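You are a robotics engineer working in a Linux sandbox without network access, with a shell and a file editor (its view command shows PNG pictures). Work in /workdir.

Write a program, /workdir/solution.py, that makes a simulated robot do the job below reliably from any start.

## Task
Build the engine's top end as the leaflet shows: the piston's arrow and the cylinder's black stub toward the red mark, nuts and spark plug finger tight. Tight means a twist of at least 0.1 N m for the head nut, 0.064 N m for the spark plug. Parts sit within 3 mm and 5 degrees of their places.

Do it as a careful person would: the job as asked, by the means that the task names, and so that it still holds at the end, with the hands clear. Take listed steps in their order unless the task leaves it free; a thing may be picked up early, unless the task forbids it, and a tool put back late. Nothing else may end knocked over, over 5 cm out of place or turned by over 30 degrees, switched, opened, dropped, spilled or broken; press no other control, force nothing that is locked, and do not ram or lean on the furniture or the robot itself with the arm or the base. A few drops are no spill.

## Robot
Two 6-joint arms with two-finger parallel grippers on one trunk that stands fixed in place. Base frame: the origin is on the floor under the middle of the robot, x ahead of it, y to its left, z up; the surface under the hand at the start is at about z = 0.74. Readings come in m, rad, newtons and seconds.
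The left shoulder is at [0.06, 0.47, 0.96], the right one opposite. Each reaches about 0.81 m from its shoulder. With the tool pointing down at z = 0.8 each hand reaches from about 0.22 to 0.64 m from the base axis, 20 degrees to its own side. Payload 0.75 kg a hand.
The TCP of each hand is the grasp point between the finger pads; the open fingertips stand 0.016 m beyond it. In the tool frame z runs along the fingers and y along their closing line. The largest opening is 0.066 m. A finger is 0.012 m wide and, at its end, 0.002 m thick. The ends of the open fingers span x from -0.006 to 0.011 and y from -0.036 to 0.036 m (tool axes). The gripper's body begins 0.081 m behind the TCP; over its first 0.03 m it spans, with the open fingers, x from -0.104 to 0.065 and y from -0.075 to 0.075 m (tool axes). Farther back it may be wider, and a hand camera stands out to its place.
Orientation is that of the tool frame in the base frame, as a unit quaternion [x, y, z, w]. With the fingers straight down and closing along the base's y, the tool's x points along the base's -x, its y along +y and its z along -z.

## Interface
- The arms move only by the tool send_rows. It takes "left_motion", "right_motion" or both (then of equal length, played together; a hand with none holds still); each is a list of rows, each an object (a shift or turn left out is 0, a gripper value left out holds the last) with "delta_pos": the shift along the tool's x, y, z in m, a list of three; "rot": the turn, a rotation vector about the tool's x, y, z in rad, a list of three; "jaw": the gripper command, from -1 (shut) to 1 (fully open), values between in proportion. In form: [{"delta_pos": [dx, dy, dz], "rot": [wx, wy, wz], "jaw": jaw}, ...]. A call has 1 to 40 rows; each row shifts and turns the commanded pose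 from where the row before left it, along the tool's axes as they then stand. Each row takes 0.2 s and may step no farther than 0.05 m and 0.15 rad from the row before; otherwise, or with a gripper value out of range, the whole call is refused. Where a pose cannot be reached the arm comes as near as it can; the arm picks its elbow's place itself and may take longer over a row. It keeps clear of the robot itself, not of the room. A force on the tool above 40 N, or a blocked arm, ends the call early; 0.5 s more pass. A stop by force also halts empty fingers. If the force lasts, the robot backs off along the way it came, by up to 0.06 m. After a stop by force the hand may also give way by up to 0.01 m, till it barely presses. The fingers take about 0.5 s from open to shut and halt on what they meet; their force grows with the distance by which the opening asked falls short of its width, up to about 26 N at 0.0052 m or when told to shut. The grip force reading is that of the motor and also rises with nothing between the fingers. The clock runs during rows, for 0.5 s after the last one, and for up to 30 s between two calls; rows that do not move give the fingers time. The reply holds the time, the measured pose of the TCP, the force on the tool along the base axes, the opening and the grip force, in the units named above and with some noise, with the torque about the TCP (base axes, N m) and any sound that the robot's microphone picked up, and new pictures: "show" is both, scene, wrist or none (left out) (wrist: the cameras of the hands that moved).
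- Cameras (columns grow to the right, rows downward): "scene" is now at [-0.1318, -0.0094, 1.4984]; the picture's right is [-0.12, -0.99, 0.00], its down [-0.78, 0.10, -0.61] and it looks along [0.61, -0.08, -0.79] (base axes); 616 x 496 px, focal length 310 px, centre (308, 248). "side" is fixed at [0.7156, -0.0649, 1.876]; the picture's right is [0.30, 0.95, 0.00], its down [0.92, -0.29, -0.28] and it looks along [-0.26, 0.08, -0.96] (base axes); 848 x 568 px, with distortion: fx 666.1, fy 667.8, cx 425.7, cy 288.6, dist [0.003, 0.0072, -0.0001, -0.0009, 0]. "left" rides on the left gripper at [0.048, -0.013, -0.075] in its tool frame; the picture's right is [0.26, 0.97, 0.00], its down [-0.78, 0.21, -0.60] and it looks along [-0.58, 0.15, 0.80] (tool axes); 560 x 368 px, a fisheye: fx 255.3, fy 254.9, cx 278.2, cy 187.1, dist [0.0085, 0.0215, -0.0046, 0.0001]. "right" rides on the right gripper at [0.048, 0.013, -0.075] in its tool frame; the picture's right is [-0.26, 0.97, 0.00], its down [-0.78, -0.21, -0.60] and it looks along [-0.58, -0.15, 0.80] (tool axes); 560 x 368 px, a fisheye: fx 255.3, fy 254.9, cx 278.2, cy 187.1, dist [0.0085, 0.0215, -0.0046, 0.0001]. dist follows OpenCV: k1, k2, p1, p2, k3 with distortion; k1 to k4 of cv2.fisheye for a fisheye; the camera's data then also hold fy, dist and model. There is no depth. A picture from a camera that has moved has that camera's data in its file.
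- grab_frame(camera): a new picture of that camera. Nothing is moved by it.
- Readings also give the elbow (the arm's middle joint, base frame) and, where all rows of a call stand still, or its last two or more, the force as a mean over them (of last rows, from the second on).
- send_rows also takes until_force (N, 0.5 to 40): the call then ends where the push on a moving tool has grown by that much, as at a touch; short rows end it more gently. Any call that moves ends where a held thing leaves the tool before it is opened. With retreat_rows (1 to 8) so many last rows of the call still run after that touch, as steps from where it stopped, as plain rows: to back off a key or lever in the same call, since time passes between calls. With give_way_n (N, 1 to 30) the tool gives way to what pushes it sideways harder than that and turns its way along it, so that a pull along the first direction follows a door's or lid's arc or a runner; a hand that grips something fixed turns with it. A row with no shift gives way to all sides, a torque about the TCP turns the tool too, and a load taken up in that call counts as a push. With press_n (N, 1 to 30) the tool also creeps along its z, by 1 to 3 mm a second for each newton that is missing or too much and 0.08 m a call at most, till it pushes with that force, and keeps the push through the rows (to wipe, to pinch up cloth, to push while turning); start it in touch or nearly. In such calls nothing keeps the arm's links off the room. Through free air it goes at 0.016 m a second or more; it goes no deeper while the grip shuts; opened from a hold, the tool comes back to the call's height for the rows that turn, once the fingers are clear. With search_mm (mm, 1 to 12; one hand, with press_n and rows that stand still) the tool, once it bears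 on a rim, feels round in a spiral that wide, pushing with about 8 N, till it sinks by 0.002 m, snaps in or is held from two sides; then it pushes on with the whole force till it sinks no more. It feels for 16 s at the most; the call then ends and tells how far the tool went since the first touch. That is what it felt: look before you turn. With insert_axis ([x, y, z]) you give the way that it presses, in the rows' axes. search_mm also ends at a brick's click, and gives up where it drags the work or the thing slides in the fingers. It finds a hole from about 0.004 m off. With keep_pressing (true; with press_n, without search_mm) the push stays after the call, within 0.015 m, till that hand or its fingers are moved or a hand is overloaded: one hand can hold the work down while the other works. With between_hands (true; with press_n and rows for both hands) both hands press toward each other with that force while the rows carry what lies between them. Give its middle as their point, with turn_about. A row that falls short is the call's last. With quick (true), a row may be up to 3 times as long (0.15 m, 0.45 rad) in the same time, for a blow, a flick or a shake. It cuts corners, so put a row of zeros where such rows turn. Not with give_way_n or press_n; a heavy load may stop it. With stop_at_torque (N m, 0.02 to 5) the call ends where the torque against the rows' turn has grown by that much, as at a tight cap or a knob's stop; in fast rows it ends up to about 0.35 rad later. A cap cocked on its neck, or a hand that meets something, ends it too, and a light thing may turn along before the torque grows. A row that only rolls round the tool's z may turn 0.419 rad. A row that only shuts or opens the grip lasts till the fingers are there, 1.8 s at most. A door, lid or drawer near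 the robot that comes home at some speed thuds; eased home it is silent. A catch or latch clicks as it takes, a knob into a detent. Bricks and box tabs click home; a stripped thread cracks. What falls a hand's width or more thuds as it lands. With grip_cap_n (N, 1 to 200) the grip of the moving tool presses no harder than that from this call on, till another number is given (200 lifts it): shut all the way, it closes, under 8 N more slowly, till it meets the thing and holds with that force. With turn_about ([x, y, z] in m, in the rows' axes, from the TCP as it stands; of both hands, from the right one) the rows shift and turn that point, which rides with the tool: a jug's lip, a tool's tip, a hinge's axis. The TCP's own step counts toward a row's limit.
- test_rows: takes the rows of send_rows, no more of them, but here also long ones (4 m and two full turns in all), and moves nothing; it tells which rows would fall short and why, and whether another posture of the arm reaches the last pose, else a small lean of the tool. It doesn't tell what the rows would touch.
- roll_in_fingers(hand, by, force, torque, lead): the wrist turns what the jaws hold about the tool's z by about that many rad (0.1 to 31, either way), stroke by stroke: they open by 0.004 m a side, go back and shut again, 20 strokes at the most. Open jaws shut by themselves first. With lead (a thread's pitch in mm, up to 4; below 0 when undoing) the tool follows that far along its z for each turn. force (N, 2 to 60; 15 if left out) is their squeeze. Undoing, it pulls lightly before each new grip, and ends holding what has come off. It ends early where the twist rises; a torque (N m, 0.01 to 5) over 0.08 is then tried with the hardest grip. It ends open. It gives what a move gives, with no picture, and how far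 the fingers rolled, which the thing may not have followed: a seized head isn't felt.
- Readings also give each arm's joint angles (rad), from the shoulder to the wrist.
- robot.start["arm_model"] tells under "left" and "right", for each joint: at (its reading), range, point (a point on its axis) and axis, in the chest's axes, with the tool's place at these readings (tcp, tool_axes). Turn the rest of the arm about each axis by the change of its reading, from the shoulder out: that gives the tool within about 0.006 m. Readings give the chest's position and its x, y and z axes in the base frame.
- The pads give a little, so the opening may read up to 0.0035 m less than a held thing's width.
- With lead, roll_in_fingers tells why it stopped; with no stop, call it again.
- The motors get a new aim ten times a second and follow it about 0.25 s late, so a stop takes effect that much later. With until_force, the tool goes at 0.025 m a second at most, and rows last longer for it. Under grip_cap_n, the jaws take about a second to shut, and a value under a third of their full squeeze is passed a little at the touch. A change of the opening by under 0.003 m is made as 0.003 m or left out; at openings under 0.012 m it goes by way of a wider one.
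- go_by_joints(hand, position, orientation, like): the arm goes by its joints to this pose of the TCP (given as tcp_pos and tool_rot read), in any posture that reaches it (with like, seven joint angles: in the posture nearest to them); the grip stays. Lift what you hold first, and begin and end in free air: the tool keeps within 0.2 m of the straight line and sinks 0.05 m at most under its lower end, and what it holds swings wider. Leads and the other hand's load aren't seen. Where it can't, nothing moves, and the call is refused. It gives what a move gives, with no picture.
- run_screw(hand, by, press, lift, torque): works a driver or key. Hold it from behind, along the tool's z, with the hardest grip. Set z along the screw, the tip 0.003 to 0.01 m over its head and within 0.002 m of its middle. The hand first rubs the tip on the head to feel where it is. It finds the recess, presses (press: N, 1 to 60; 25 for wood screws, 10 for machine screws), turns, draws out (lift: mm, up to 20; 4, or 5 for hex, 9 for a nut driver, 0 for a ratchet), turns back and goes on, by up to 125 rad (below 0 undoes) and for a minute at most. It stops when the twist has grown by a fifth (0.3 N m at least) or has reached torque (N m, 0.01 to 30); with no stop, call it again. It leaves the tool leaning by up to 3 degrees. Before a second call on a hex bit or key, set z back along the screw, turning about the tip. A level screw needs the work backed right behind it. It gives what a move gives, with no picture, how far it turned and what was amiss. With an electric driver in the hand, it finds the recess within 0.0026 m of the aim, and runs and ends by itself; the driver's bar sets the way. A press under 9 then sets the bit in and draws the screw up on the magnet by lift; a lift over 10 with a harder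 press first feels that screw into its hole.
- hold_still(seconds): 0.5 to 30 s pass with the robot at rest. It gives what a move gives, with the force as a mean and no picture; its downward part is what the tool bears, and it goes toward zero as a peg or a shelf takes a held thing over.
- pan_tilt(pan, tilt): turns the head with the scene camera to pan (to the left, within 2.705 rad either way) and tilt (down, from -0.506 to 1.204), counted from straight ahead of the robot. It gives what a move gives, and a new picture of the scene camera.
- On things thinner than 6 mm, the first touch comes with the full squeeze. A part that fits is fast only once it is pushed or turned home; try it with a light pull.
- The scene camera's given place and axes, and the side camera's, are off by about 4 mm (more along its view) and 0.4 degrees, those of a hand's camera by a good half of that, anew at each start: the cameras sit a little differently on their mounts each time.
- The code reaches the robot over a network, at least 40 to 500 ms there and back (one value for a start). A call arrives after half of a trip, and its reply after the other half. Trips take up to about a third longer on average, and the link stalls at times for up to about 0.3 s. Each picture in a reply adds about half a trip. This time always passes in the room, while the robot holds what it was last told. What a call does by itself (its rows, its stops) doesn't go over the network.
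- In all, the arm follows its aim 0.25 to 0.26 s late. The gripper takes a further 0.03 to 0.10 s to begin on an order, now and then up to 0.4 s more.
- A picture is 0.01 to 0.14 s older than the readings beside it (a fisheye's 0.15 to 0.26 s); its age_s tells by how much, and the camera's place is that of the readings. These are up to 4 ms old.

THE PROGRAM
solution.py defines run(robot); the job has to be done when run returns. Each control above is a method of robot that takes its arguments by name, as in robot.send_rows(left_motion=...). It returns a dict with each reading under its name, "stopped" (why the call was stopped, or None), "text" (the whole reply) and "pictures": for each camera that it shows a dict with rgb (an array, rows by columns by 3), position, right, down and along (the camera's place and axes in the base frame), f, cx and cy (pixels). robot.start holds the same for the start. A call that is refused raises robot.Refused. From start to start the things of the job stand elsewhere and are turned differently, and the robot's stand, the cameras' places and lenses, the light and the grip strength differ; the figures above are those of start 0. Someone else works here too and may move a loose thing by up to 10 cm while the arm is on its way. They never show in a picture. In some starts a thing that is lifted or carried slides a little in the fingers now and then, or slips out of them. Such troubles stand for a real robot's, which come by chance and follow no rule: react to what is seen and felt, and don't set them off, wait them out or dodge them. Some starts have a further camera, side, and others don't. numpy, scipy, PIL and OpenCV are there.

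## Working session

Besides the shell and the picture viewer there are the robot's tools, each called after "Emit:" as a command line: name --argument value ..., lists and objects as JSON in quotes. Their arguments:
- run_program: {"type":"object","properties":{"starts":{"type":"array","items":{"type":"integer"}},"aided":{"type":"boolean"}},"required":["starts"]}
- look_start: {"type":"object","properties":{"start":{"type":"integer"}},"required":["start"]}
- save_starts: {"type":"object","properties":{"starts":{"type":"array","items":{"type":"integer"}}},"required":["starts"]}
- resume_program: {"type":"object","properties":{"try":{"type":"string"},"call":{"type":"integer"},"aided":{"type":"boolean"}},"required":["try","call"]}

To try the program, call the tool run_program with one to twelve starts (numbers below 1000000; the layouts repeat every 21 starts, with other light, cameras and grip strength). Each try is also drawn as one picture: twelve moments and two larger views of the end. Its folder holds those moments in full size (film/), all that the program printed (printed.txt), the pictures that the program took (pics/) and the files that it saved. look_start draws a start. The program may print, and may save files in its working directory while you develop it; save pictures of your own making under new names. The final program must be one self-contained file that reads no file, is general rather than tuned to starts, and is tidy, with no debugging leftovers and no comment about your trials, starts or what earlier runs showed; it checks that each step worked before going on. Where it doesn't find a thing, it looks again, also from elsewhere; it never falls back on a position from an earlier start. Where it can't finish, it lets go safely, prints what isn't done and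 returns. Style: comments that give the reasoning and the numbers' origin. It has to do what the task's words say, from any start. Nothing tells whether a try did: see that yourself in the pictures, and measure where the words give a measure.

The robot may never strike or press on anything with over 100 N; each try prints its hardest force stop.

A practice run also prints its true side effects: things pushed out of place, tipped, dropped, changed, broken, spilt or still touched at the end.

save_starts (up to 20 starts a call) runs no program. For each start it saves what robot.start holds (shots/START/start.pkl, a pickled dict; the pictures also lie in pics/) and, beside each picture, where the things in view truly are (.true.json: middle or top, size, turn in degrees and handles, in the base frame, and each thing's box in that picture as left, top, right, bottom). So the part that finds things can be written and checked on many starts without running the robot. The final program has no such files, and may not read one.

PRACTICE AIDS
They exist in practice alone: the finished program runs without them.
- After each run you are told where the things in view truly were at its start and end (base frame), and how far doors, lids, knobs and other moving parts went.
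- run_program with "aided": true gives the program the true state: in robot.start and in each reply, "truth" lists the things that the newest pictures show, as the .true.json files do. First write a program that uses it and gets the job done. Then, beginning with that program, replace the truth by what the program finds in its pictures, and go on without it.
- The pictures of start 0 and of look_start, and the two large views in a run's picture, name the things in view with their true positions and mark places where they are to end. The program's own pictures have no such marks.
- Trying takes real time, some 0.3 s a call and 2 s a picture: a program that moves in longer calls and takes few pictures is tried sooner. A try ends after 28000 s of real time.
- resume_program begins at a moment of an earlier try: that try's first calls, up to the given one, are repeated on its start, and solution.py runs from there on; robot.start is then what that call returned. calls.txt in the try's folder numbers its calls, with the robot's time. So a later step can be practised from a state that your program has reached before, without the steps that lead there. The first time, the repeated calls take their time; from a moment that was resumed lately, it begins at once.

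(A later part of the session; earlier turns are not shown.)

```bash
cd /workdir; cat src/g_motion.py src/h_rig.py
```

```text
# ----------------------------------------------------------------------------------------------
# Moving an arm.  Its true joint angles are those read, plus a fixed offset, plus a sag that grows
# with the torque of gravity, plus a slop that changes as it travels.  Its command has to lead the
# joints by the play of their friction, which is learnt as it goes.
# ----------------------------------------------------------------------------------------------

OFFSET = np.array([1.5, 1.5, 1.5, 2.5, 2.0, 3.0]) * DEG     # the tool is off by 2 to 6 degrees
SAG = np.array([0.0, 2.0, 5.0, 5.0, 5.0, 0.0]) * 1e-3       # rad per N m; mean and spread alike
SLOP = np.array([0.7, 0.9, 1.3, 2.5, 2.2, 3.0]) * 1e-3      # rad, what the other two leave over
SLOP_TRAVEL = 0.3                                           # rad of travel in which it is renewed
PLAY = np.array([2.5, 19.0, 7.0, 4.0, 7.0, 3.0]) * 1e-3     # rad to either side, to begin with
STIFFNESS = np.array([150.0, 110, 250, 35, 60, 12])         # N m per rad, from the torque readings
ROW_LIMITS = np.array([0.048, 0.145])                       # m and rad, just under the interface's
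JOINT_SETS = (np.arange(1, 64)[:, None] >> np.arange(6)) & 1 > 0
LINK = Shape().prism(box(76, 76), -30, 300, edges='').done()


class Trouble(Exception):
    """A step that didn't work; it may be tried anew."""


class Stopped(Trouble):
    """The robot itself ended a move."""


class Arm:
    def __init__(self, belief, side, start):
        self.belief, self.side = belief, side
        self.error = np.r_[np.zeros(6), SAG * 0.7, np.zeros(6)]
        belief.enrol(self, np.diag(np.r_[OFFSET, SAG + 1e-6, SLOP] ** 2))
        self.held, self.load, self.q = None, 0.0, None
        self.read(start)
        self.aim, self.push = self.q.copy(), np.zeros(6)
        self.play, self.lead, self.way = PLAY.copy(), np.array([0, -0.008, 0, 0, 0, 0]), np.zeros(6)
        mount = inv(tool_pose(side, self.q)) @ View(start['pictures'][side]).told
        self.camera = Frame(belief, mount, doubt(2.5, 0.3), self)

    def read(self, reply):
        """Takes in the readings.  The joints read in steps of 1.5 mrad but the TCP and the elbow
        to 0.1 mm, so all are fitted together."""
        side = self.side
        coarse = np.array(reply[side + '_joint angles'])[[0, 1, 3, 4, 5, 6]] * MIRROR[side]
        _, fore, tool = links(side, coarse)
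        R = Rotation.from_quat(reply[side + '_tool_rot']).as_matrix()
        misses = np.r_[reply[side + '_tcp_pos'] - tool[:3, 3], turn_of(R @ tool[:3, :3].T),
                       reply[side + '_elbow'] - fore[:3, 3], np.zeros(6)]
        elbow = joint_slopes(side, coarse, fore[:3, 3])[:3] * (np.arange(6) < 2)
        slopes = np.vstack([joint_slopes(side, coarse), elbow, np.eye(6)])
        weights = 1 / np.repeat([0.1e-3, 0.8e-3, 0.1e-3, 0.55e-3], [3, 3, 3, 6])
        q = coarse + np.linalg.lstsq(slopes * weights[:, None], misses * weights, rcond=None)[0]
        if self.q is not None:
            self._renew_slop(np.exp(-norm(q - self.q) / SLOP_TRAVEL / 2))
        self.q, self.gravity = q, gravity_torques(side, q, self.load)
        self.opening = reply[side + '_grip_width']
        self.torque = np.array(reply[side + '_ft_torque'])
        self._pose = None

    def _renew_slop(self, kept):
        P, i = self.belief.P, np.arange(self.slot.stop - 6, self.slot.stop)
        P[i] *= kept
        P[:, i] *= kept
        P[i, i] += SLOP ** 2 * (1 - kept ** 2)
        self.error[12:] *= kept

    @property
    def bias(self):
        return self.error[:6] + self.error[6:12] * self.gravity + self.error[12:]

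    @property
    def true_q(self):
        return self.q + self.bias

    @property
    def T(self):
        if self._pose is None:
            self._pose = tool_pose(self.side, self.true_q)
        return self._pose

    def slopes(self, size):
        own = adjoint(pose(R=self.T[:3, :3].T)) @ joint_slopes(self.side, self.true_q)
        J = np.zeros((6, size))
        J[:, self.slot] = np.c_[own, own * self.gravity, own]
        return J

    def absorb(self, change):
        self.error, self._pose = self.error + change, None

    @property
    def shape(self):
        return hand_shape(round(self.opening / MM, 1))

    def body(self, q=None):
        """The arm as shapes with their poses, to keep clear of and to look past."""
        upper, fore, tool = links(self.side, self.true_q if q is None else q)
        return [(self.shape, tool), (LINK, fore), (LINK, upper)]

    def strain(self, q):
        return strain(q - self.error[:6])

    def rows_to(self, aims, pace=1.0):
        """Rows that take the command through these joint angles, at a share of the top speed."""
        rows = []
        for aim in aims:
            count = 1
            while True:
                poses = tool_pose(self.side, np.linspace(self.aim, aim, count + 1))
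                steps = np.array([change_between(a, b) for a, b in zip(poses, poses[1:])])
                sizes = np.linalg.norm(steps.reshape(-1, 2, 3), axis=2) / ROW_LIMITS
                size = max(sizes.max(), np.abs(aim - self.aim).max() / count / 0.2) / pace
                if size <= 1:
                    break
                count = max(count + 1, int(count * size))
            rows += [{'delta_pos': s[:3].tolist(), 'rot': s[3:].tolist()} for s in steps]
            self.aim = aim
        return rows

    def aims_along(self, path, push=np.zeros(6)):
        """Commands that take the true joints along a path, and the way that each last moves.

        A joint's command leads it by its play.  The play is first taken up by a command of its
        own, so that all joints set out together.  `push` is a further lead, to press with.
        """
        aims, q, ahead, last = [], self.true_q, self.aim - self.q - self.push, np.zeros(6)
        for goal in path:
            way = np.sign(goal - q) * (np.abs(goal - q) > 0.3e-3)
            wanted = np.where(way != 0, self.lead + way * self.play, ahead)
            if np.abs(wanted - ahead).max() > 0.01:
                aims.append(q - self.bias + 0.85 * wanted + 0.15 * ahead + push)
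            aims.append(goal - self.bias + wanted + push)
            q, ahead, last = goal, wanted, np.where(way != 0, way, last)
        self.push = push
        return aims, last

    def best_step(self, miss, slopes):
        """The joints' step that best cures a small miss (given in units of its tolerance).

        Each joint that is moved adds a scatter, far more if it has to turn round in its play; so
        of all sets of joints that one is taken which leaves the least miss to expect.
        """
        best, least = np.zeros(6), miss @ miss
        for used in JOINT_SETS:
            J, step = slopes[:, used], np.zeros(6)
            step[used] = np.linalg.solve(J.T @ J + 2e3 * np.eye(used.sum()), J.T @ miss)
            scatter = np.where(step * self.way > 0, 0.5e-3, 1.5e-3) * used + 0.1 * np.abs(step)
            expected = norm(miss - slopes @ step) ** 2 + norm(slopes * scatter) ** 2 / 3
            if expected < least:
                best, least = step, expected
        return best

    def learn_play(self, way, start):
        """After a free move from the angles `start`: joints that moved show an edge of their play,
        and joints that stuck show that the edge lies farther out."""
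        extra = self.aim - self.q - self.lead - way * self.play
        moved = (self.q - start) * way > 0.5e-3
        extra = np.where(moved, extra, way * (np.maximum(extra * way, 0) + 0.7e-3)) * (way != 0)
        turned = way * self.way < 0
        self.play = np.clip(self.play + 0.35 * turned * way * extra, 0.4 * PLAY, 3 * PLAY)
        self.lead += np.where(turned, 0.65, 1.0) * extra
        self.way = np.where(moved, way, self.way)

# ----------------------------------------------------------------------------------------------
# The robot as a whole: moves that keep clear of all that is known, and looks that keep it known.
# ----------------------------------------------------------------------------------------------

STAND = Shape().prism(box(600, 1400, at=(-115, 0)), 0, 838, edges='')      # the robot's own table
for _y in (-470, 470):
    STAND.prism(ring(190, 12, (60, _y)), 838, 990, edges='')
STAND.done()
FAR = 0.03                  # clearances beyond this aren't told apart
FIT_FLOOR = doubt(0.15, 0.15)       # what the shapes' own errors leave of any fit
RANDOM = np.random.default_rng(0)


def clearance(side, q, opening, obstacles, load=None, limit=FAR):
    """For each of many postures: the least gap between the arm, with the points `load` of what it
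    holds (in the tool's frame), and the table or the obstacles."""
    _, fore, tool = links(side, q)
    balls = HAND_BALLS[:, :3] + np.outer(HAND_BALLS[:, 4], Y * opening / 2)
    radii = HAND_BALLS[:, 3]
    if load is not None:
        balls, radii = np.vstack([balls, load]), np.r_[radii, np.zeros(len(load))]
    points = np.concatenate([carry(tool, balls), carry(fore, np.outer([0.05, 0.12, 0.19, 0.25], Z))], 1)
    radii = np.r_[radii, [0.04] * 4]
    gaps = np.minimum(points[..., 2] - TABLE - radii, limit)
    low, high = points.min(1) - limit - 0.04, points.max(1) + limit + 0.04
    for shape, T in obstacles:
        corners = carry(T, shape.corners)
        k = np.flatnonzero(((high > corners.min(0)) & (low < corners.max(0))).all(1))
        local, grown = carry(inv(T), points[k]), (radii + limit)[:, None]
        i, j = np.nonzero(((local > shape.low - grown) & (local < shape.high + grown)).all(2))
        for few in (radii[j] < 0.008, radii[j] >= 0.008):
            a, b = i[few], j[few]
            if len(a):
                gap = shape.distance(local[a, b], limit + radii[b].max()) - radii[b]
                gaps[k[a], b] = np.minimum(gaps[k[a], b], gap)
    return gaps.min(1)


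class Rig:
    def __init__(self, robot):
        self.robot, self.belief = robot, Belief()
        self.left, self.right = self.arms = [Arm(self.belief, s, robot.start) for s in SHOULDER]
        self.things, self.room = [], [(STAND, np.eye(4))]

    def other(self, arm):
        return self.left if arm is self.right else self.right

    # -- Talking to the robot --------------------------------------------------------------------

    def send(self, rows, **options):
        """Plays rows, given for each arm; a stop takes the command back to where the arm is."""
        longest = max(map(len, rows.values()))
        for first in range(0, longest, 40):
            motions = {arm.side + '_motion': (r + [{}] * (longest - len(r)))[first:first + 40]
                       for arm, r in rows.items()}
            reply = self.robot.send_rows(**motions, **options)
            for arm in self.arms:
                arm.read(reply)
            if reply['stopped']:
                for arm in rows:
                    arm.aim, arm.push = arm.q.copy(), np.zeros(6)
                raise Stopped(reply['stopped'])
        return reply

    def jaw(self, arm, opening, squeeze=200):
        self.send({arm: [{'jaw': float(np.clip(2 * opening / FULL_OPENING - 1, -1, 1))}]},
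                  grip_cap_n=squeeze)

    def follow(self, arm, path, pace=1.0, force=None):
        """Takes the true joints along a path.  With a force (N, base axes; it may be zero) the tool
        is in touch and presses with that, and its lag says nothing of the joints' play."""
        push = np.zeros(6)
        if force is not None:
            push = joint_slopes(arm.side, arm.true_q)[:3].T @ force / STIFFNESS
        start = path[-2] - arm.bias if len(path) > 1 else arm.q
        aims, way = arm.aims_along(path, push)
        self.send({arm: arm.rows_to(aims, pace)})
        if force is None:
            arm.learn_play(way * (np.abs(path[-1] - arm.bias - start) > 0.3e-3), start)

    def line(self, arm, goal, step):
        """Joint angles along the straight line from the tool to a pose, `step` apart."""
        change = change_between(arm.T, goal)
        count = int(max(norm(change[:3]), norm(change[3:]) * 0.15) / step) + 1
        path = [arm.true_q]
        for share in np.arange(1, count + 1) / count:
            path.append(joints_for(arm.side, between(arm.T, goal, share), path[-1]))
        if np.abs(np.diff(path, axis=0)).max() > 0.6 or path[-1][2] < KINK + 0.1:
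            raise Trouble('the line is out of reach')
        return path[1:]

    def slide(self, arm, goal, step=0.008, force=None):
        self.follow(arm, self.line(arm, goal, step), force=force)

    def settle(self, arm, goal, across=0.5 * MM, along=1.0 * MM, axis=Z, point=TIP, tries=7):
        """Brings a point of the tool to its goal, within tolerances across and along an axis."""
        spread = across * np.eye(3) + (along - across) * np.outer(axis, axis)
        weights = np.linalg.inv(np.block([[spread, np.zeros((3, 3))],
                                          [np.zeros((3, 3)), np.eye(3) * 0.7 * DEG]]))
        for attempt in range(tries + 1):
            here = carry(arm.T, point)
            miss = np.r_[carry(goal, point) - here, turn_of(goal[:3, :3] @ arm.T[:3, :3].T)]
            size = norm(weights @ miss)
            if size < 1.2 or attempt == tries:
                break
            if norm(miss[:3]) > 6 * MM or norm(miss[3:]) > 3 * DEG:
                self.slide(arm, goal)
                continue
            step = arm.best_step(weights @ miss, weights @ joint_slopes(arm.side, arm.true_q, here))
            if np.abs(step).max() < 0.3e-3:
                break
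            self.follow(arm, [arm.true_q + step])
        return size < 2.5

    # -- Finding a way ---------------------------------------------------------------------------

    def obstacles(self, arm, but=(), other_arm=True):
        found = [(t.shape, t.T) for t in self.things if t not in but and t is not arm.held]
        return found + self.room + (self.other(arm).body() if other_arm else [])

    def gaps(self, arm, q, opening=None):
        load = None if arm.held is None else carry(arm.held.local, arm.held.kind.skin)
        return clearance(arm.side, q, arm.opening if opening is None else opening,
                         self.obstacles(arm), load)

    def route(self, arm, goal):
        """The shortest clear way by the joints, over a few raised postures and some random ones.

        It keeps 25 mm clear, but for its ends: there the gap need only grow as the way goes on.
        """
        ends = np.array([arm.true_q, goal])
        end_gaps = self.gaps(arm, ends)
        raised = [q + lift * np.array([0, -1, bend, 0, 1 - bend, 0])
                  for q in ends for lift in (0.1, 0.25, 0.45) for bend in (0.0, 1.0)]
        raised = np.array(raised + [self.home(arm)])
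        nodes = np.vstack([raised, np.tile(raised, (3, 1)) + RANDOM.normal(0, 0.22, (3 * len(raised), 6))])
        nodes = nodes[np.isfinite(arm.strain(nodes))]
        nodes = np.vstack([ends, nodes[self.gaps(arm, nodes) > 0.012]])
        lengths = np.linalg.norm((nodes[:, None] - nodes) * [0.5, 0.5, 0.4, 0.15, 0.2, 0.1], axis=2)
        costs, checked = lengths + 0.03, set()
        while True:
            before = dijkstra(costs, indices=1, return_predecessors=True)[1]
            way = [0]
            while way[-1] != 1:
                way.append(before[way[-1]])
                if way[-1] < 0 or len(checked) > 250:
                    raise Trouble('no clear way for the %s arm' % arm.side)
            new = [e for e in zip(way, way[1:]) if e not in checked]
            if not new:
                return nodes[way[1:]]
            for a, b in new:
                q = np.linspace(nodes[a], nodes[b], int(lengths[a, b] / 0.012) + 2)
                gone = np.linalg.norm(tool_pose(arm.side, q)[:, None, :3, 3]
                                      - tool_pose(arm.side, ends)[:, :3, 3], axis=2)
                needed = np.minimum((end_gaps - 0.001 + 0.25 * gone).min(1), 0.025)
                checked.add((a, b))
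                if (self.gaps(arm, q) < needed).any():
                    costs[a, b] = costs[b, a] = np.inf

    def travel(self, arm, goal):
        """Goes to joint angles; the second command at each corner keeps the arm from cutting it."""
        way = self.route(arm, goal)
        self.follow(arm, [q for q in way for _ in range(2)][:-1], 1.0 if arm.held is None else 0.7)

    def home(self, arm):
        """Above its own side of the table, where the arm hides little from the head's camera."""
        y = SHOULDER[arm.side][1]
        return joints_for(arm.side, pose((0.36, 0.9 * y, 1.02), ry(-0.3) @ DOWN))

    # -- Looking ---------------------------------------------------------------------------------

    def shoot(self, *arms):
        """Pictures from these hands; a still row lets the arms come to rest first."""
        pictures = self.send({arm: [{}] for arm in arms}, show='wrist')['pictures']
        views = [View(pictures[arm.side]) for arm in arms]
        for arm, view in zip(arms, views):
            view.camera = arm.camera
            if arm.held is None and arm.opening > 0.03:
                self.track(view, arm, 0.7)
        return views

    def arrange(self, view, but=None):
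        """Tells a picture where its camera is now believed to be, and what may hide things in it."""
        view.T, view.covers = view.camera.T, []
        bodies = [(t.shape, t.T) for t in self.things if t is not but]
        bodies += [body for arm in self.arms for body in arm.body()[(arm is but):]]
        for shape, T in bodies:
            if shape is not LINK or view.camera.parent is None:
                view.covers.append((shape, inv(view.T) @ T))

    def measure(self, view, frame):
        """Fits a frame's shape to a picture, about where it is believed to be; changes nothing."""
        self.arrange(view, frame)
        shape = frame.shape
        M, J = self.belief.relative(view.camera, frame)
        cov = J @ self.belief.P @ J.T + FIT_FLOOR
        i = view.edges(shape, M)[0]
        if len(i) < 12:
            return Fit(M, cov, 0.0, len(i))
        view.keep_covers_near(carry(M, shape.middle), shape.radius + 0.02)
        changes = RANDOM.multivariate_normal(np.zeros(6), cov, 40)
        guesses = [nudged(M, change) for change in changes]
        points = shape.point[i[::len(i) // 12]]
        moves = np.array([view.pixel(carry(T, points)) for T in guesses]) - view.pixel(carry(M, points))
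        slide, warp = moves.mean(1).std(0).max(), (moves - moves.mean(1, keepdims=True)).std()
        starts = [M]
        if slide > 1.3 or warp > 1.3:
            guesses = [M] + guesses[:int(2 * warp ** 2)]
            starts += [T for _, T in view.scan(shape, guesses, min(int(3 * slide + 2), 70))[:3]]
        fits = [view.fit(shape, T, cov, M, 2.3) for T in starts]
        for fit in fits:
            change = change_between(M, fit.T)
            fit.surprise = float(np.sqrt(change @ np.linalg.solve(cov, change)))
        return max(fits, key=lambda fit: fit.score - 0.004 * fit.surprise ** 2)

    def accept(self, view, frame, fit):
        M, J = self.belief.relative(view.camera, frame)
        self.belief.update(J, J @ self.belief.P @ J.T + FIT_FLOOR, change_between(M, fit.T), fit.cov)

    def track(self, view, frame, least=0.45):
        """Measures a frame and takes that in, if the shape fits and is where it could be."""
        fit = self.measure(view, frame)
        fit.good = fit.count >= 12 and fit.score > least and fit.surprise < 5.5
        if fit.good:
            self.accept(view, frame, fit)
        return fit

    def vantage(self, arm, points, distance, unlike=(), slope=50 * DEG):
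        """Joint angles from which the hand's camera sees these points well, from about this slope
        and from another direction than those in `unlike`."""
        middle, mount = points.mean(0), arm.camera.local
        ray = unit(TIP + [-0.004, 0, 0] - mount[:3, 3])
        radial = heading(middle - SHOULDER[arm.side])
        R = np.array([rz(radial + a * DEG) @ ry(-p * DEG) @ DOWN
                      for a in range(-135, 136, 15) for p in range(-20, 61, 10)])
        reach = np.repeat([1.0, 1.25, 1.6], len(R))
        R = np.tile(R, (3, 1, 1))
        rays = R @ ray
        eyes = middle - rays * distance * reach[:, None]
        q = joints_for(arm.side, pose(eyes - R @ mount[:3, 3], R))
        cost = arm.strain(q) + 3 * (reach - 1) + 2 * (np.arcsin(-rays[:, 2]) - slope) ** 2
        cost += 0.15 * np.linalg.norm(q - arm.true_q, axis=1)
        for direction in unlike:
            cost += 4 * np.maximum(rays @ direction - 0.5, 0) ** 2 / 0.25
        order = np.argsort(cost)[:min(np.isfinite(cost).sum(), 150)]
        order = order[self.gaps(arm, q[order]) > 0.018][:50]
        if not len(order):
            raise Trouble('no place to look from')
        blocking = [(shape, inv(T)) for shape, T in self.obstacles(arm)]
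        for k in order:
            hidden = np.any([shape.hides(carry(back, eyes[k]), carry(back, points), -0.5 * MM)
                             for shape, back in blocking], axis=0)
            cost[k] += 6 * hidden.mean()
        return q[order[np.argmin(cost[order])]]
```

```bash
cd /workdir; cat src/k_find.py src/m_handle.py src/p_job.py
```

```text
# ----------------------------------------------------------------------------------------------
# Finding things.
# ----------------------------------------------------------------------------------------------

def blobs(mask, least):
    """The pixels of each connected patch that has at least so many."""
    count, labels, stats, _ = cv2.connectedComponentsWithStats(mask.astype(np.uint8))
    return [np.argwhere(labels == k)[:, ::-1] for k in range(1, count) if stats[k, 4] >= least]


def flat_doubt(mm, deg):
    """Of a thing that stands flat on the table."""
    return doubt(np.array([mm, mm, 0.3]), np.array([0.1, 0.1, deg]))


class Finder(Rig):
    def overview(self):
        view = View(self.robot.grab_frame(camera='scene')['pictures']['scene'])
        # The head's camera is told to about 4 mm (more along its view) and 0.4 degrees.
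        if self.head_camera is None:
            self.head_camera = Frame(self.belief, view.told, doubt(np.array([4, 4, 8]), 0.45))
        view.camera = self.head_camera
        self.arrange(view)
        return view

    def find_engine(self, view):
        """By its red mark: the plate is tried all round each red patch."""
        red, green, blue = np.moveaxis(view.soft, 2, 0)
        fits = []
        for pixels in blobs((red > 1.9 * green) & (green < 1.45 * blue) & (red > 60), 6):
            mark = view.on_level(pixels.mean(0), TABLE + PLATE * MM)
            if 0.25 < mark[0] < 0.75 and abs(mark[1]) < 0.5:
                guesses = inv(view.T) @ pose(mark, rz(np.arange(0, 360, 6) * DEG)) @ pose((-0.0715, 0, -0.008))
                fits += [view.fit(ENGINE, T, flat_doubt(10, 5), width=1.7)
                         for _, T in view.scan(ENGINE, guesses, 2, 0)[:3]]
        best = max(fits, key=lambda fit: fit.score * min(fit.count, 150), default=None)
        if best is None or best.score < 0.4:
            raise Trouble("the engine isn't to be seen")
        T = view.T @ best.T
        self.engine = Thing(self.belief, ENGINE, pose((*T[:2, 3], TABLE), rz(heading(T[:3, 0]))),
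                            flat_doubt(12, 3))
        self.things.append(self.engine)
        self.track(view, self.engine, 0.35)

    def calibrate(self, arm):
        """Looks at the engine from several sides, which shows the errors of the arm's joints."""
        target = carry(self.engine.T, np.array([(*stud, z) for stud in STUDS for z in (20, 100, 170)]) * MM)
        rays, good = [], 0
        for distance, slope in ((0.3, 50), (0.24, 35), (0.24, 65), (0.22, 45), (0.3, 55), (0.26, 40)):
            self.travel(arm, self.vantage(arm, target, distance, rays, slope * DEG))
            view, = self.shoot(arm)
            rays.append(view.camera.T[:3, 2])
            good += self.track(view, self.engine).good
            self.glance(view)
            if good == 4:
                return
        if good < 2:
            raise Trouble("the %s hand's camera doesn't make out the engine" % arm.side)

    def glance(self, view):
        pass

    def nearer_arm(self, point):
        return min(self.arms, key=lambda arm: norm(point - SHOULDER[arm.side]))

    def inspect(self, thing, arm):
        """Two close looks from different sides."""
        rays, good = [], 0
        for slope in (55, 40, 65, 45):
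            points = carry(thing.T, thing.kind.skin)
            self.travel(arm, self.vantage(arm, points, 0.115 + thing.shape.radius, rays, slope * DEG))
            view, = self.shoot(arm)
            rays.append(unit(thing.middle - view.camera.T[:3, 3]))
            good += self.track(view, thing).good
            if good == 2:
                return
        if not good:
            raise Trouble("the %s isn't where it was" % thing.kind.name)

# ----------------------------------------------------------------------------------------------
# Handling: choosing a grip, taking, putting down and handing over.
# ----------------------------------------------------------------------------------------------

APPROACH = pose(-np.outer([0, 0.012, 0.028, 0.05], Z))      # a grip, and the hand's way to it
# How well a part's place in the fingers is known, in the tool's axes at the fingertips: the pads
# centre and align it, but it may shift along them and swing about their closing line.
GRIP_DOUBT = doubt(np.array([1.0, 0.4, 1.0]), np.array([1.2, 3.0, 1.2]))


def posture_costs(arm, poses, opening, obstacles, load=None, needed=1 * MM):
    """The cost of each row of tool poses (many rows, a few poses each); infinite if one of them is
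    out of reach or too near to something."""
    q = joints_for(arm.side, poses[:, 0])
    q = joints_for(arm.side, poses, q[:, None])
    costs = arm.strain(q).max(1)
    costs[np.abs(np.diff(q, axis=1)).max((1, 2), initial=0) > 0.9] = np.inf
    for k in range(poses.shape[1]):
        ok = np.flatnonzero(np.isfinite(costs))
        if len(ok):
            gap = clearance(arm.side, q[ok, k], opening, obstacles, load, 0.008)
            costs[ok] += np.where(gap < needed, np.inf, (1 - gap / 0.008) ** 2)
    return costs


class Handler(Finder):
    def pick_costs(self, arm, thing, T, grips, obstacles=None):
        """Of taking a thing that lies at T with each of these grips."""
        if obstacles is None:
            obstacles = self.obstacles(arm, [thing], other_arm=False)
        tool = T @ grips
        poses = np.concatenate([tool[:, None] @ APPROACH, shifted(tool, 0.025 * Z)[:, None]], 1)
        return posture_costs(arm, poses, thing.kind.opening, obstacles + [(thing.shape, T)])

    def hold(self, arm, thing, grip):
        """Takes note that the fingers have shut on a thing, and so have centred and aligned it."""
        pad = pose(TIP)
        off = change_between(grip @ pad, inv(thing.T) @ arm.T @ pad) * [1, 0, 1, 0, 1, 0]
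        local = pad @ inv(nudged(grip @ pad, off))
        thing.set(local, doubt_at(GRIP_DOUBT, inv(pad) @ local), arm)
        arm.held = thing

    def reach_for(self, arm, thing, grip):
        """Brings the open fingers round a thing, looking at it anew on the way in, and shuts them."""
        kind = thing.kind
        self.jaw(arm, kind.opening)
        self.travel(arm, joints_for(arm.side, thing.T @ grip @ APPROACH[-1]))
        for back in (0.05, 0.018):
            self.settle(arm, thing.T @ grip @ pose(-back * Z), 2 * MM, 2 * MM, tries=2)
            view, = self.shoot(arm)
            if not self.track(view, thing).good:
                raise Trouble("the %s isn't where it was" % kind.name)
        self.slide(arm, thing.T @ grip @ pose(-0.005 * Z))
        self.settle(arm, thing.T @ grip, 0.7 * MM, 0.7 * MM)
        self.jaw(arm, 0, kind.squeeze)
        self.send({arm: [{}] * 2})
        note('grip', kind.name, arm.side, 'width', arm.opening, 'off', mmdeg(change_between(thing.T @ grip, arm.T)))  #D
        if not -0.005 < arm.opening - kind.width < 0.004:
            self.jaw(arm, kind.opening)
            raise Trouble('the fingers missed the %s' % kind.name)

    def take(self, arm, thing, grip):
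        self.reach_for(arm, thing, grip)
        self.hold(arm, thing, grip)
        lifted = shifted(arm.T, 0.018 * Z)
        self.slide(arm, lifted)
        self.slide(arm, shifted(lifted, 0.012 * Z) @ pose(-0.025 * Z))

    def let_go(self, arm, opening, T, cov, parent=None):
        """Opens the fingers on a thing that now has the pose T, and backs away from it."""
        thing, arm.held = arm.held, None
        self.jaw(arm, opening)
        thing.set(T, cov, parent)
        self.slide(arm, arm.T @ pose(-0.05 * Z))

    def check_hold(self, arm, views):
        """Finds the held thing in the fingers anew, since it may have slid on the way."""
        thing = arm.held
        if arm.opening < thing.kind.width - 0.005:
            raise Trouble('the %s has slipped out' % thing.kind.name)
        for looseness in (2.0, 20.0):
            thing.loosen(doubt_at(GRIP_DOUBT * looseness, inv(pose(TIP)) @ thing.local))
            if any([self.track(view, thing).good for view in views]):
                return
        raise Trouble("the %s isn't to be seen in the fingers" % thing.kind.name)

    def hand_over(self, thing, goal_costs):
        """From the left hand to the right, in the air before the engine; each holds one end."""
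        left, right, kind = self.left, self.right, thing.kind
        self.check_hold(left, self.shoot(left))
        places = np.array([pose((x, y, z), rz(a * DEG)) for x in (0.3, 0.36) for y in (-0.04, 0.04)
                           for z in (0.91, 0.98) for a in (-115, -90, -65, 65, 90, 115)])
        tools = places @ inv(thing.local)
        room = self.obstacles(left, other_arm=False)
        costs = posture_costs(left, tools[:, None], left.opening, room, carry(thing.local, kind.skin), 0.007)
        costs += 60 * (FAR - clearance('left', joints_for('left', tools), left.opening, room))
        fit_for_goal = np.flatnonzero(np.isfinite(goal_costs))
        options = []
        for k in np.argsort(costs)[:8]:
            obstacles = room + left.body(joints_for('left', tools[k]))
            total = costs[k] + goal_costs[fit_for_goal] + self.pick_costs(
                right, thing, places[k], kind.grips[fit_for_goal], obstacles)
            options.append((total.min(), k, fit_for_goal[total.argmin()]))
        cost, k, grip = min(options)
        note('hand over', cost, places[k][:3, 3], grip_name(kind.grips[grip]))  #D
        if np.isinf(cost):
            raise Trouble('no way to hand over the %s' % kind.name)
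        self.travel(left, joints_for('left', tools[k]))
        self.check_hold(left, self.shoot(left))
        self.reach_for(right, thing, kind.grips[grip])
        self.hold(right, thing, kind.grips[grip])
        left.held = None
        self.jaw(left, kind.opening)
        self.slide(left, left.T @ pose(-0.06 * Z))

    def free_spots(self, thing, arm):
        """Level places on the table to put a thing down on, the best first."""
        near_edge = self.engine.T[0, 3] - 0.22 + 0.02 + thing.shape.radius
        spots = np.array([(x, y, TABLE) for x in np.arange(near_edge, 0.62, 0.02) for y in np.arange(-0.5, 0.25, 0.02)])
        gaps = np.min([shape.distance(carry(inv(T), spots + 0.004 * Z), 0.12)
                       for shape, T in self.obstacles(arm, [thing], other_arm=False)], axis=0)
        gaps -= np.linalg.norm(thing.kind.skin[:, :2], axis=1).max() if thing.kind is not PLUG else 0.035
        reach = [np.linalg.norm(spots - SHOULDER[a.side] * [1, 1, 0] - TABLE * Z, axis=1) for a in (arm, self.right)]
        costs = sum((np.abs(r - 0.42) / 0.15) ** 2 for r in reach) - np.minimum(gaps, 0.05) / 0.025
        chosen = []
        for k in np.argsort(costs):
            if gaps[k] > 0.008 and all(norm(spots[k] - s) > 0.035 for s in chosen):
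                chosen.append(spots[k])
        return chosen[:6]

    def relay(self, arm, thing, grips, costs, goal_costs):
        """The best of these grips to move a thing with, and where to, so that the right hand can
        then take it as the goal asks: (cost, grip, pose)."""
        kind, best = thing.kind, (np.inf, None, None)
        few = np.argsort(costs)[:min(np.isfinite(costs).sum(), 60)]
        wanted = np.argsort(goal_costs)[:min(np.isfinite(goal_costs).sum(), 60)]
        for rank, spot in enumerate(self.free_spots(thing, arm)):
            for yaw in np.arange(0, 360, 15) * DEG:
                T = pose(spot, rz(yaw))
                after = (self.pick_costs(self.right, thing, T, kind.grips[wanted]) + goal_costs[wanted]).min()
                if after + 0.3 * rank < best[0]:
                    total = after + 0.3 * rank + costs[few] + self.pick_costs(arm, thing, T, grips[few])
                    best = min(best, (total.min(), grips[few[total.argmin()]], T), key=lambda b: b[0])
            if np.isfinite(best[0]) and rank >= 1:
                break
        return best

    def put(self, arm, T):
        """Sets the held thing down on the table."""
        thing = arm.held
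        self.travel(arm, joints_for(arm.side, shifted(T, 0.035 * Z) @ inv(thing.local)))
        self.check_hold(arm, self.shoot(arm))
        self.slide(arm, shifted(T, 0.012 * Z) @ inv(thing.local))
        self.settle(arm, shifted(T, 0.004 * Z) @ inv(thing.local), 2 * MM, 1 * MM, tries=3)
        self.slide(arm, shifted(T, -0.002 * Z) @ inv(thing.local), force=-1.0 * Z)
        note('put at', mmdeg(change_between(T, thing.T)))  #D
        self.slide(arm, arm.T, force=0 * Z)
        self.let_go(arm, thing.kind.opening, T, doubt(np.array([3, 3, 0.5]), np.array([0.5, 0.5, 4])))

    def fetch(self, thing, goal_costs):
        """Gets a thing into the right hand with a grip that suits the goal."""
        kind, right = thing.kind, self.right
        for _ in range(4):
            arm = self.nearer_arm(thing.middle)
            self.park(self.other(arm))
            self.inspect(thing, arm)
            costs = {a: self.pick_costs(a, thing, thing.T, kind.grips) for a in self.arms}
            direct = costs[right] + goal_costs
            note('fetch', kind.name, 'direct', direct.min(), [c.min() for c in costs.values()], truth_off(self, thing))  #D
            if direct.min() < 7:
                self.park(self.left)
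                return self.take(right, thing, kind.grips[direct.argmin()])
            if kind in (BASE_GASKET, HEAD_GASKET, PIN):
                # Such a thing can't be taken up from the bare table, so it is held by one end.
                at, lean = kind.grips[:, 0, :] @ np.r_[TIP, 1], -kind.grips[:, 0, 2]
                ends = costs[self.left] + np.where((at * lean > 0) & (np.abs(at) > 0.6 * np.abs(at).max()),
                                                   8 * (np.abs(lean) - 0.68) ** 2, np.inf)
                self.park(right)
                self.take(self.left, thing, kind.grips[ends.argmin()])
                return self.hand_over(thing, goal_costs)
            cost, grip, T, arm = min((self.relay(a, thing, kind.grips, costs[a], goal_costs) + (a,)
                                      for a in self.arms if np.isfinite(costs[a]).any()),
                                     key=lambda b: b[0], default=(np.inf, None, None, None))
            if np.isinf(cost):
                raise Trouble('no grip on the %s' % kind.name)
            note('relay', arm.side, cost, grip_name(grip), T[:3, 3], heading(T[:3, 0]) / DEG)  #D
            self.park(self.other(arm))
            self.take(arm, thing, grip)
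            self.put(arm, T)
        raise Trouble('the %s never lies right' % kind.name)

    def park(self, arm):
        if norm(arm.true_q - self.home(arm)) > 0.1:
            self.travel(arm, self.home(arm))

# ----------------------------------------------------------------------------------------------
# The job.
# ----------------------------------------------------------------------------------------------

class Job(Handler):
    head_camera = None

    def goal_costs(self, thing, seat, rise):
        """Of lowering a part by `rise` onto its seat with each grip, and letting go of it there."""
        kind = thing.kind
        obstacles = self.obstacles(self.right, [thing], other_arm=False)
        costs = []
        for turned in kind.turns:
            tool = self.engine.T @ seat @ turned @ kind.grips
            down = [shifted(tool, share * rise * Z) for share in (1, 0.66, 0.33)]
            poses = np.stack(down + [tool @ back for back in APPROACH], 1)
            costs.append(posture_costs(self.right, poses, min(kind.width + 0.006, FULL_OPENING), obstacles))
        at = carry(kind.grips, TIP[None])[:, 0]
        return np.min(costs, axis=0) + (np.abs(at[:, 0]) / 0.02) ** 2

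    def watch(self, points):
        """Brings the left hand's camera to where it sees the work."""
        self.travel(self.left, self.vantage(self.left, points, 0.15, slope=25 * DEG))

    def look_at_work(self):
        views = self.shoot(self.right, self.left)
        for view in views:
            self.track(view, self.engine)
        self.track(views[1], self.right, 0.6)
        return views

    def align(self, thing, target, across=0.35 * MM, along=1.0 * MM, axis=Z):
        """Brings the held part to a pose on the engine, until the pictures agree that it is there."""
        for attempt in range(4):
            point = thing.local[:3, 3]
            self.settle(self.right, self.engine.T @ target @ inv(thing.local), across, along, axis, point)
            for view in self.look_at_work():
                self.track(view, thing)
            miss = change_between(self.engine.T @ target, thing.T)
            note('align', mmdeg(miss), 'sd', mmdeg(np.sqrt(np.diag(self.belief.doubt_between(self.engine, thing)))), truth_off(self, thing))  #D
            off = thing.T[:3, 3] - (self.engine.T @ target)[:3, 3]
            if norm(off - axis * (off @ axis)) < 1.8 * across and abs(off @ axis) < 2 * along and norm(miss[3:]) < 1.3 * DEG:
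                return

    def sink(self, thing, seat, down_to, most=5.0):
        """Lowers the held part toward its seat, pressing harder as it sticks; returns its height."""
        force, height = 0.0, (inv(self.engine.T @ seat) @ thing.T)[2, 3]
        while height > down_to + 0.7 * MM and force <= most:
            goal = max(height - 0.006, down_to - 0.5 * MM)
            self.slide(self.right, self.engine.T @ shifted(seat, goal * Z) @ inv(thing.local), 0.004, -force * Z)
            height, before = (inv(self.engine.T @ seat) @ thing.T)[2, 3], height
            note('sink', 'F', force, mmdeg(change_between(self.engine.T @ seat, thing.T)))  #D
            force = force + 1.25 if before - height < 0.3 * (before - goal) else 0.5 * force
        return height

    def stack(self, thing, seat_mm, entry_mm, drop_mm):
        """Puts a part on from above: it meets its guides at the height `entry_mm`, and is let go
        `drop_mm` over its seat."""
        kind, right = thing.kind, self.right
        seat, rise = pose(seat_mm * MM * Z), (STUD_TOP - seat_mm + 15) * MM
        self.fetch(thing, self.goal_costs(thing, shifted(seat, drop_mm * MM * Z), rise))
        tools = self.engine.T @ shifted(seat @ kind.turns, rise * Z) @ inv(thing.local)
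        k = np.argmin(right.strain(joints_for('right', tools)))
        seat = seat @ kind.turns[k]
        self.park(self.left) if norm(self.left.T[:2, 3] - self.engine.T[:2, 3]) < 0.12 else None
        self.travel(right, joints_for('right', tools[k]))
        self.watch(carry(self.engine.T, np.array([(*stud, z) for stud in STUDS for z in (entry_mm - 10, entry_mm)]) * MM))
        self.check_hold(right, self.look_at_work())
        self.settle(right, self.engine.T @ shifted(seat, rise * Z) @ inv(thing.local), 1 * MM, 2 * MM, tries=3)
        self.align(thing, shifted(seat, (entry_mm + 4 - seat_mm) * MM * Z))
        height = self.sink(thing, seat, drop_mm * MM)
        for view in self.look_at_work():  #D
            self.track(view, thing)  #D
        note('sunk', height, mmdeg(change_between(self.engine.T @ seat, thing.T)), truth_off(self, thing))  #D
        self.slide(right, right.T, force=0 * Z)
        self.let_go(right, min(kind.width + 0.006, FULL_OPENING), seat, doubt(np.array([0.7, 0.7, 2]), 2), self.engine)
        for view in self.look_at_work():
            self.track(view, thing)
        note('placed', mmdeg(change_between(seat, thing.local)), truth_off(self, thing))  #D
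```

```bash
cd /workdir; cat dev/harness.py dev/main.py dev/m_resp.py dev/build.sh dev/ov.py dev/sends.py; ls runs; ls runs/006_start13 | head -20
```

```text
# ---------------- dev harness ----------------
import pickle, time, traceback, base64, zlib
np.set_printoptions(linewidth=200,suppress=True,precision=3)
DEV=dict(lines=[],fits=[],calls=0,t=0,truth={},sends=[],cpu=0)
def note(*a):
    DEV['lines'].append('%4d %4.0f '%(DEV['calls'],DEV['t'])+' '.join(('%.4g'%x if isinstance(x,float) else str(x)) for x in a))
def mmdeg(c): return '['+' '.join('%.1f'%x for x in np.r_[c[:3]*1e3,c[3:]/DEG])+']'
def grip_name(G):
    z=G[:3,2]; y=G[:3,1]; x=np.cross(y,Z)
    return 'at%s az%.0f p%.0f'%(np.round(carry(G,TIP)*1e3),heading(x)/DEG,np.arctan2(z@x,-z[2])/DEG)
NAMES={'base gasket':'green base gasket','head gasket':'copper head gasket','piston':'piston','pin':'wrist pin','cylinder':'finned cylinder','head':'cylinder head','nut':'head nut','plug':'spark plug'}
def truth_off(job,thing):
    c=[t for t in DEV['truth'].get('last',[]) if t['name']==NAMES[thing.kind.name]]
    if not c: return ''
    m=thing.middle if thing.kind is not CYLINDER else carry(thing.T,[0,0,0.027])
    t=min(c,key=lambda t:norm(t['centre']-m))
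    return 'TRUE %s yaw %s tilt %s est-true %s'%(np.round(carry(inv(job.engine.T),t['centre'])*1e3),t['yaw'],t['tilt'],np.round((m-t['centre'])*1e3,1))
class Spy:
    def __init__(s,r): s._r=r; s.start=r.start; s.Refused=r.Refused
    def __getattr__(s,n):
        f=getattr(s._r,n)
        def g(**k):
            r=f(**k); DEV['calls']+=1; DEV['t']=r.get('t',DEV['t'])
            if r.get('truth'): DEV['truth']['last']=r['truth']
            for c,p in r.get('pictures',{}).items(): p['name']='%03d_%s'%(DEV['calls'],c)
            if r.get('stopped'): note('STOPPED',r['stopped'])
            for l in r['text'].split('\n'):
                if l and not l.startswith(('t:','left_','right_','chest','head pan','left joints','right joints','truth','taken')) and not r.get('pictures'): note('TEXT',l[:200])
            DEV['reply']={a:b for a,b in r.items() if a not in('pictures','text')}
            return r
        return g
_vi=View.__init__
def _init(s,p): _vi(s,p); s.pic=p
View.__init__=_init
def _label(f): return f.kind.name if getattr(f,'kind',None) else 'hand '+f.side if isinstance(f,Arm) else 'engine' if f.shape is ENGINE else 'board'
def _shape_key(sh):
    for k,v in globals().items():
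        if v is sh: return k
        if isinstance(v,Kind) and v.shape is sh: return k+'.shape'
    return None
PICS={}
_track=Rig.track
def track(s,view,frame,*a,**k):
    prior=inv(view.camera.T)@frame.T
    f=_track(s,view,frame,*a,**k); own=frame is view.camera.parent
    name=view.pic.get('name','000')
    if name not in PICS: PICS[name]={**view.pic,'rgb':cv2.imencode('.png',view.rgb)[1]}
    hands={id(a.shape):'hand_shape(%.1f)'%(a.opening/MM) for a in s.arms}
    key=lambda sh: hands.get(id(sh)) or _shape_key(sh)
    DEV['fits'].append(dict(pic=name,what=_label(frame),shape=key(frame.shape),T=f.T,prior=prior,cov=f.cov,score=f.score,count=f.count,good=f.good,surprise=f.surprise,cam=view.camera.T,covers=[(key(sh),T) for sh,T in view.covers],truth=DEV['truth'].get('last'),held=isinstance(getattr(frame,'parent',None),Arm)))
    if not own or not f.good: note('  fit',name,_label(frame),'%.2f n%d s%.1f'%(f.score,f.count,f.surprise),'' if f.good else 'BAD',mmdeg(change_between(prior,f.T)))
    return f
Rig.track=track
_send=Rig.send
def send(s,rows,**k):
    q0={a.side:a.q for a in rows}
    try: return _send(s,rows,**k)
    finally:
        for a in rows: DEV['sends'].append(dict(call=DEV['calls'],side=a.side,q0=q0[a.side],q=a.q,aim=a.aim,lead=a.lead.copy(),play=a.play.copy(),push=a.push,rows=len(rows[a]),T=a.T,reply=DEV.get('reply')))
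Rig.send=send
_settle=Rig.settle
def settle(s,arm,goal,across=0.5*MM,along=1.0*MM,axis=Z,point=TIP,tries=7):
    n=DEV['calls']; r=_settle(s,arm,goal,across,along,axis,point,tries)
    if across<1*MM: note('  settle',arm.side,DEV['calls']-n,'calls',r,mmdeg(np.r_[carry(arm.T,point)-carry(goal,point),turn_of(arm.T[:3,:3]@goal[:3,:3].T)]))
    return r
Rig.settle=settle
def from_truth(job,truth):
    kinds={NAMES[k.name]:k for k in (BASE_GASKET,HEAD_GASKET,PISTON,PIN,CYLINDER,HEAD,NUT,PLUG)}
    for t in truth:
        c=np.array(t['centre']); yaw=t['yaw']*DEG; k=kinds.get(t['name'])
        if 'board' in t['name']:
            sh=PIN_BOARD if 'piston' in t['name'] else PLUG_BOARD
            if not any(x.shape is sh for x in job.things): job.things.append(Thing(job.belief,sh,pose((c[0],c[1],TABLE),rz(yaw)),flat_doubt(1,1)))
        if k is None or any(x.kind is k and (k is not NUT or norm(x.middle-c)<0.012) for x in job.things): continue
        if k is PIN: T=pose(c,rz(yaw+np.pi/2)); cov=doubt(1.5,2)
        elif t['tilt']>60: T=pose(c,rz(yaw)@ry(np.pi/2))@pose(-k.shape.middle); cov=doubt(2,30)
        else: T=pose(c,rz(yaw))@pose(-k.shape.middle*[0,0,1]); cov=doubt(1.5,np.array([1,1,0])*t['tilt']*0.6+1)
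        job.things.append(Thing(job.belief,k.shape,T,cov,k))
def dump():
    open('notes.txt','w').write('\n'.join(DEV['lines'])+'\n')
    pickle.dump(dict(fits=DEV['fits'],sends=DEV['sends'],pics=PICS,extra=DEV.get('extra')),open('dev.pkl','wb'))
def run(robot):
    t0=time.process_time()
    try: main(Spy(robot))
    except Exception:
        tb=traceback.format_exc(); note(tb); print(tb[-500:])
    finally:
        note('END cpu',time.process_time()-t0); print(DEV['lines'][-1]); dump()
def main(robot):
    job=Job(robot)
    for arm in job.arms: job.park(arm)
    job.find_engine(job.overview()); note('engine',job.engine.T[:3,3],heading(job.engine.T[:3,0])/DEG)
    E=job.engine.T[:3,3]
    job.room.append((Shape().prism(box(300,900),0,300,edges='').done(),pose((E[0]+0.37,0.35,TABLE),ry(0.25))))
    job.room.append((Shape().prism(box(2000,100),0,1500,edges='').done(),pose((0.5,-0.70,0))))
    from_truth(job,robot.start['truth']); from_truth(job,DEV['truth']['last'])
    for arm in job.arms:
        job.calibrate(arm); job.park(arm); note('cal',arm.side,arm.error[:6]/DEG,arm.error[6:12]*1e3,job.engine.T[:3,3])
    part=lambda k:[t for t in job.things if t.kind is k][0]
    job.stack(part(BASE_GASKET),DECK,STUD_TOP,8)
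    job.stack(part(PISTON),EYE-PIN_HOLE,EYE+8.6,-3)
def main(robot):
    job=Job(robot); arm=job.right
    job.park(job.left)
    P=pose((0.46,-0.06,0.99),rz(0.8)@ry(-0.45)@DOWN)
    q0=joints_for('right',P)
    job.send({arm:arm.rows_to([q0])+[{}]*3})
    u=unit(np.array([0.4,0.41,0]))
    at=lambda d,z=0: joints_for('right',shifted(P,u*d*MM+Z*z*MM))
    def go(*qs,tag=None,**k):
        job.send({arm:arm.rows_to(qs)+[{}]*3},**k); DEV['sends'][-1]['tag']=tag
    def byj(q,tag=None):
        T=tool_pose('right',q); q0=arm.q
        robot.go_by_joints(hand='right',position=T[:3,3].tolist(),orientation=Rotation.from_matrix(T[:3,:3]).as_quat().tolist())
        arm.aim=q; job.send({arm:[{}]*2}); DEV['sends'][-1]['q0']=q0; DEV['sends'][-1]['tag']=tag
    go(at(-70)); go(at(-40))
    for k in range(12): go(at(-37+3*k),tag='G1 3mm')
    go(at(-70)); go(at(-40))
    for k in range(12): go(*[at(-40+3*k+0.3*(i+1)) for i in range(10)],tag='G2 10x.3')
    for k in range(8): go(at(-30)); go(at(-3),*[at(-3+0.15*(i+1)) for i in range(20)],tag='G3 +20x.15')
    for k in range(8): go(at(-30)); go(*[at(-30+3*(i+1)) for i in range(10)],tag='G5 10x3')
    for k in range(8): go(at(-30)); go(at(0),tag='G6 until',until_force=40)
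    for k in range(8): byj(at(-30)); byj(at(0),tag='G4 byj')
    for k in range(8): go(at(-30)); byj(at(0),tag='G7 row,byj')
    for k in range(8): go(at(-30),at(0),tag='G8 both in one')
#!/bin/bash
cd /workdir; cat src/[a-y]_*.py dev/harness.py ${1:-dev/main.py} > solution.py; python -m py_compile solution.py && wc -l solution.py
"""usage: ov.py run_start pic[:what] ... [-s scale] [-r radius_px] [-n]  overlay of the fits on the pictures"""
import sys,pickle,glob
exec(''.join(open(f).read() for f in sorted(glob.glob('/workdir/src/[a-y]_*.py'))))
np.set_printoptions(linewidth=200,suppress=True,precision=3)
def load(run): return pickle.load(open('/workdir/runs/%s/dev.pkl'%run,'rb'))
def view_of(D,name):
    p=dict(D['pics'][name]); p['rgb']=cv2.imdecode(p['rgb'],1); return View(p)
def overlay(D,name,what=None,scale=2,rad=None,plain=False,gain=1.0):
    v=view_of(D,name); fits=[f for f in D['fits'] if f['pic']==name]
    im=cv2.resize(np.clip(255*(v.rgb/255.)**(1/gain),0,255).astype(np.uint8),None,fx=scale,fy=scale,interpolation=cv2.INTER_CUBIC)
    mid=None
    for f in fits:
        sh=eval(f['shape']); v.covers=[(eval(k),T) for k,T in f['covers'] if k]
        i,uv,n=v.edges(sh,f['T'],2.5)
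        if what and what in f['what']: mid=v.pixel(carry(f['T'],sh.middle if f['what']!='engine' else np.array([0,0,.13])))
        if plain: continue
        for p in (uv+0.5)*scale-0.5: cv2.circle(im,(int(round(p[0])),int(round(p[1]))),0 if scale<4 else 1,(0,255,0) if f['good'] else (255,0,0),-1)
    if rad and mid is not None:
        c=(np.clip(mid,rad,[v.width-rad,v.height-rad])*scale).astype(int); r=int(rad*scale); im=im[max(c[1]-r,0):c[1]+r,max(c[0]-r,0):c[0]+r].copy()
    cv2.putText(im,name,(4,14),0,0.5,(255,255,0),1); return im
def montage(ims,path='/workdir/view/a.png',width=1700):
    h=max(i.shape[0] for i in ims); w=max(i.shape[1] for i in ims); n=max(1,min(len(ims),width//w))
    out=np.zeros((h*((len(ims)+n-1)//n),w*n,3),np.uint8)
    for k,i in enumerate(ims): out[k//n*h:k//n*h+i.shape[0],k%n*w:k%n*w+i.shape[1]]=i
    cv2.imwrite(path,out[...,::-1])
if __name__=='__main__':
    import argparse
    ap=argparse.ArgumentParser(); ap.add_argument('items',nargs='+'); ap.add_argument('-s',type=float,default=1.4); ap.add_argument('-r',type=int); ap.add_argument('-n',action='store_true'); ap.add_argument('-g',type=float,default=1.0); ap.add_argument('-w')
    a=ap.parse_args(); ims=[]
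    for it in a.items:
        if '_start' in it: D=load(it); continue
        name,_,what=it.partition(':')
        for nm in ([name] if '_' in name else [k for k in D['pics'] if k.startswith(name+'_')]):
            ims.append(overlay(D,nm,what or a.w,a.s,a.r,a.n,a.g))
    montage(ims)
import sys; sys.argv,args=sys.argv[:1],sys.argv[1:]
exec(open('/workdir/dev/ov.py').read().split("if __name__")[0])
D=load(args[0]); a,b=int(args[1]),int(args[2]); side=args[3] if len(args)>3 else 'right'
f=lambda v,p='%5.1f':' '.join(p%x for x in v)
last=None
for s in D['sends']:
    if s['side']!=side: continue
    if a<=s['call']<=b and last is not None:
        r=s['reply']; J=joint_slopes(side,s['q']); tau=-np.r_[J[:3,:3].T@r.get(side+'_mean force',r[side+'_contact_force']),J[3:,3:].T@r[side+'_ft_torque']]
        print('%3d r%-2d'%(s['call'],s['rows']),'daim',f((s['aim']-last['aim'])*1e3),'|dq',f((s['q']-s['q0'])*1e3),'|lag',f((s['aim']-s['q'])*1e3),'|tau',f(tau,'%5.2f'))
    last=s
print(s['q'])
003_start0
004_start0
004_start2
004_start8
005_start13
005_start16
006_start0
006_start13
006_start2
006_start8
007_start0
007_start13
008_start0
008_start13
009_start0
009_start13
calls.txt
dev.pkl
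film
film.png
notes.txt
pics
printed.txt
solution.py
```

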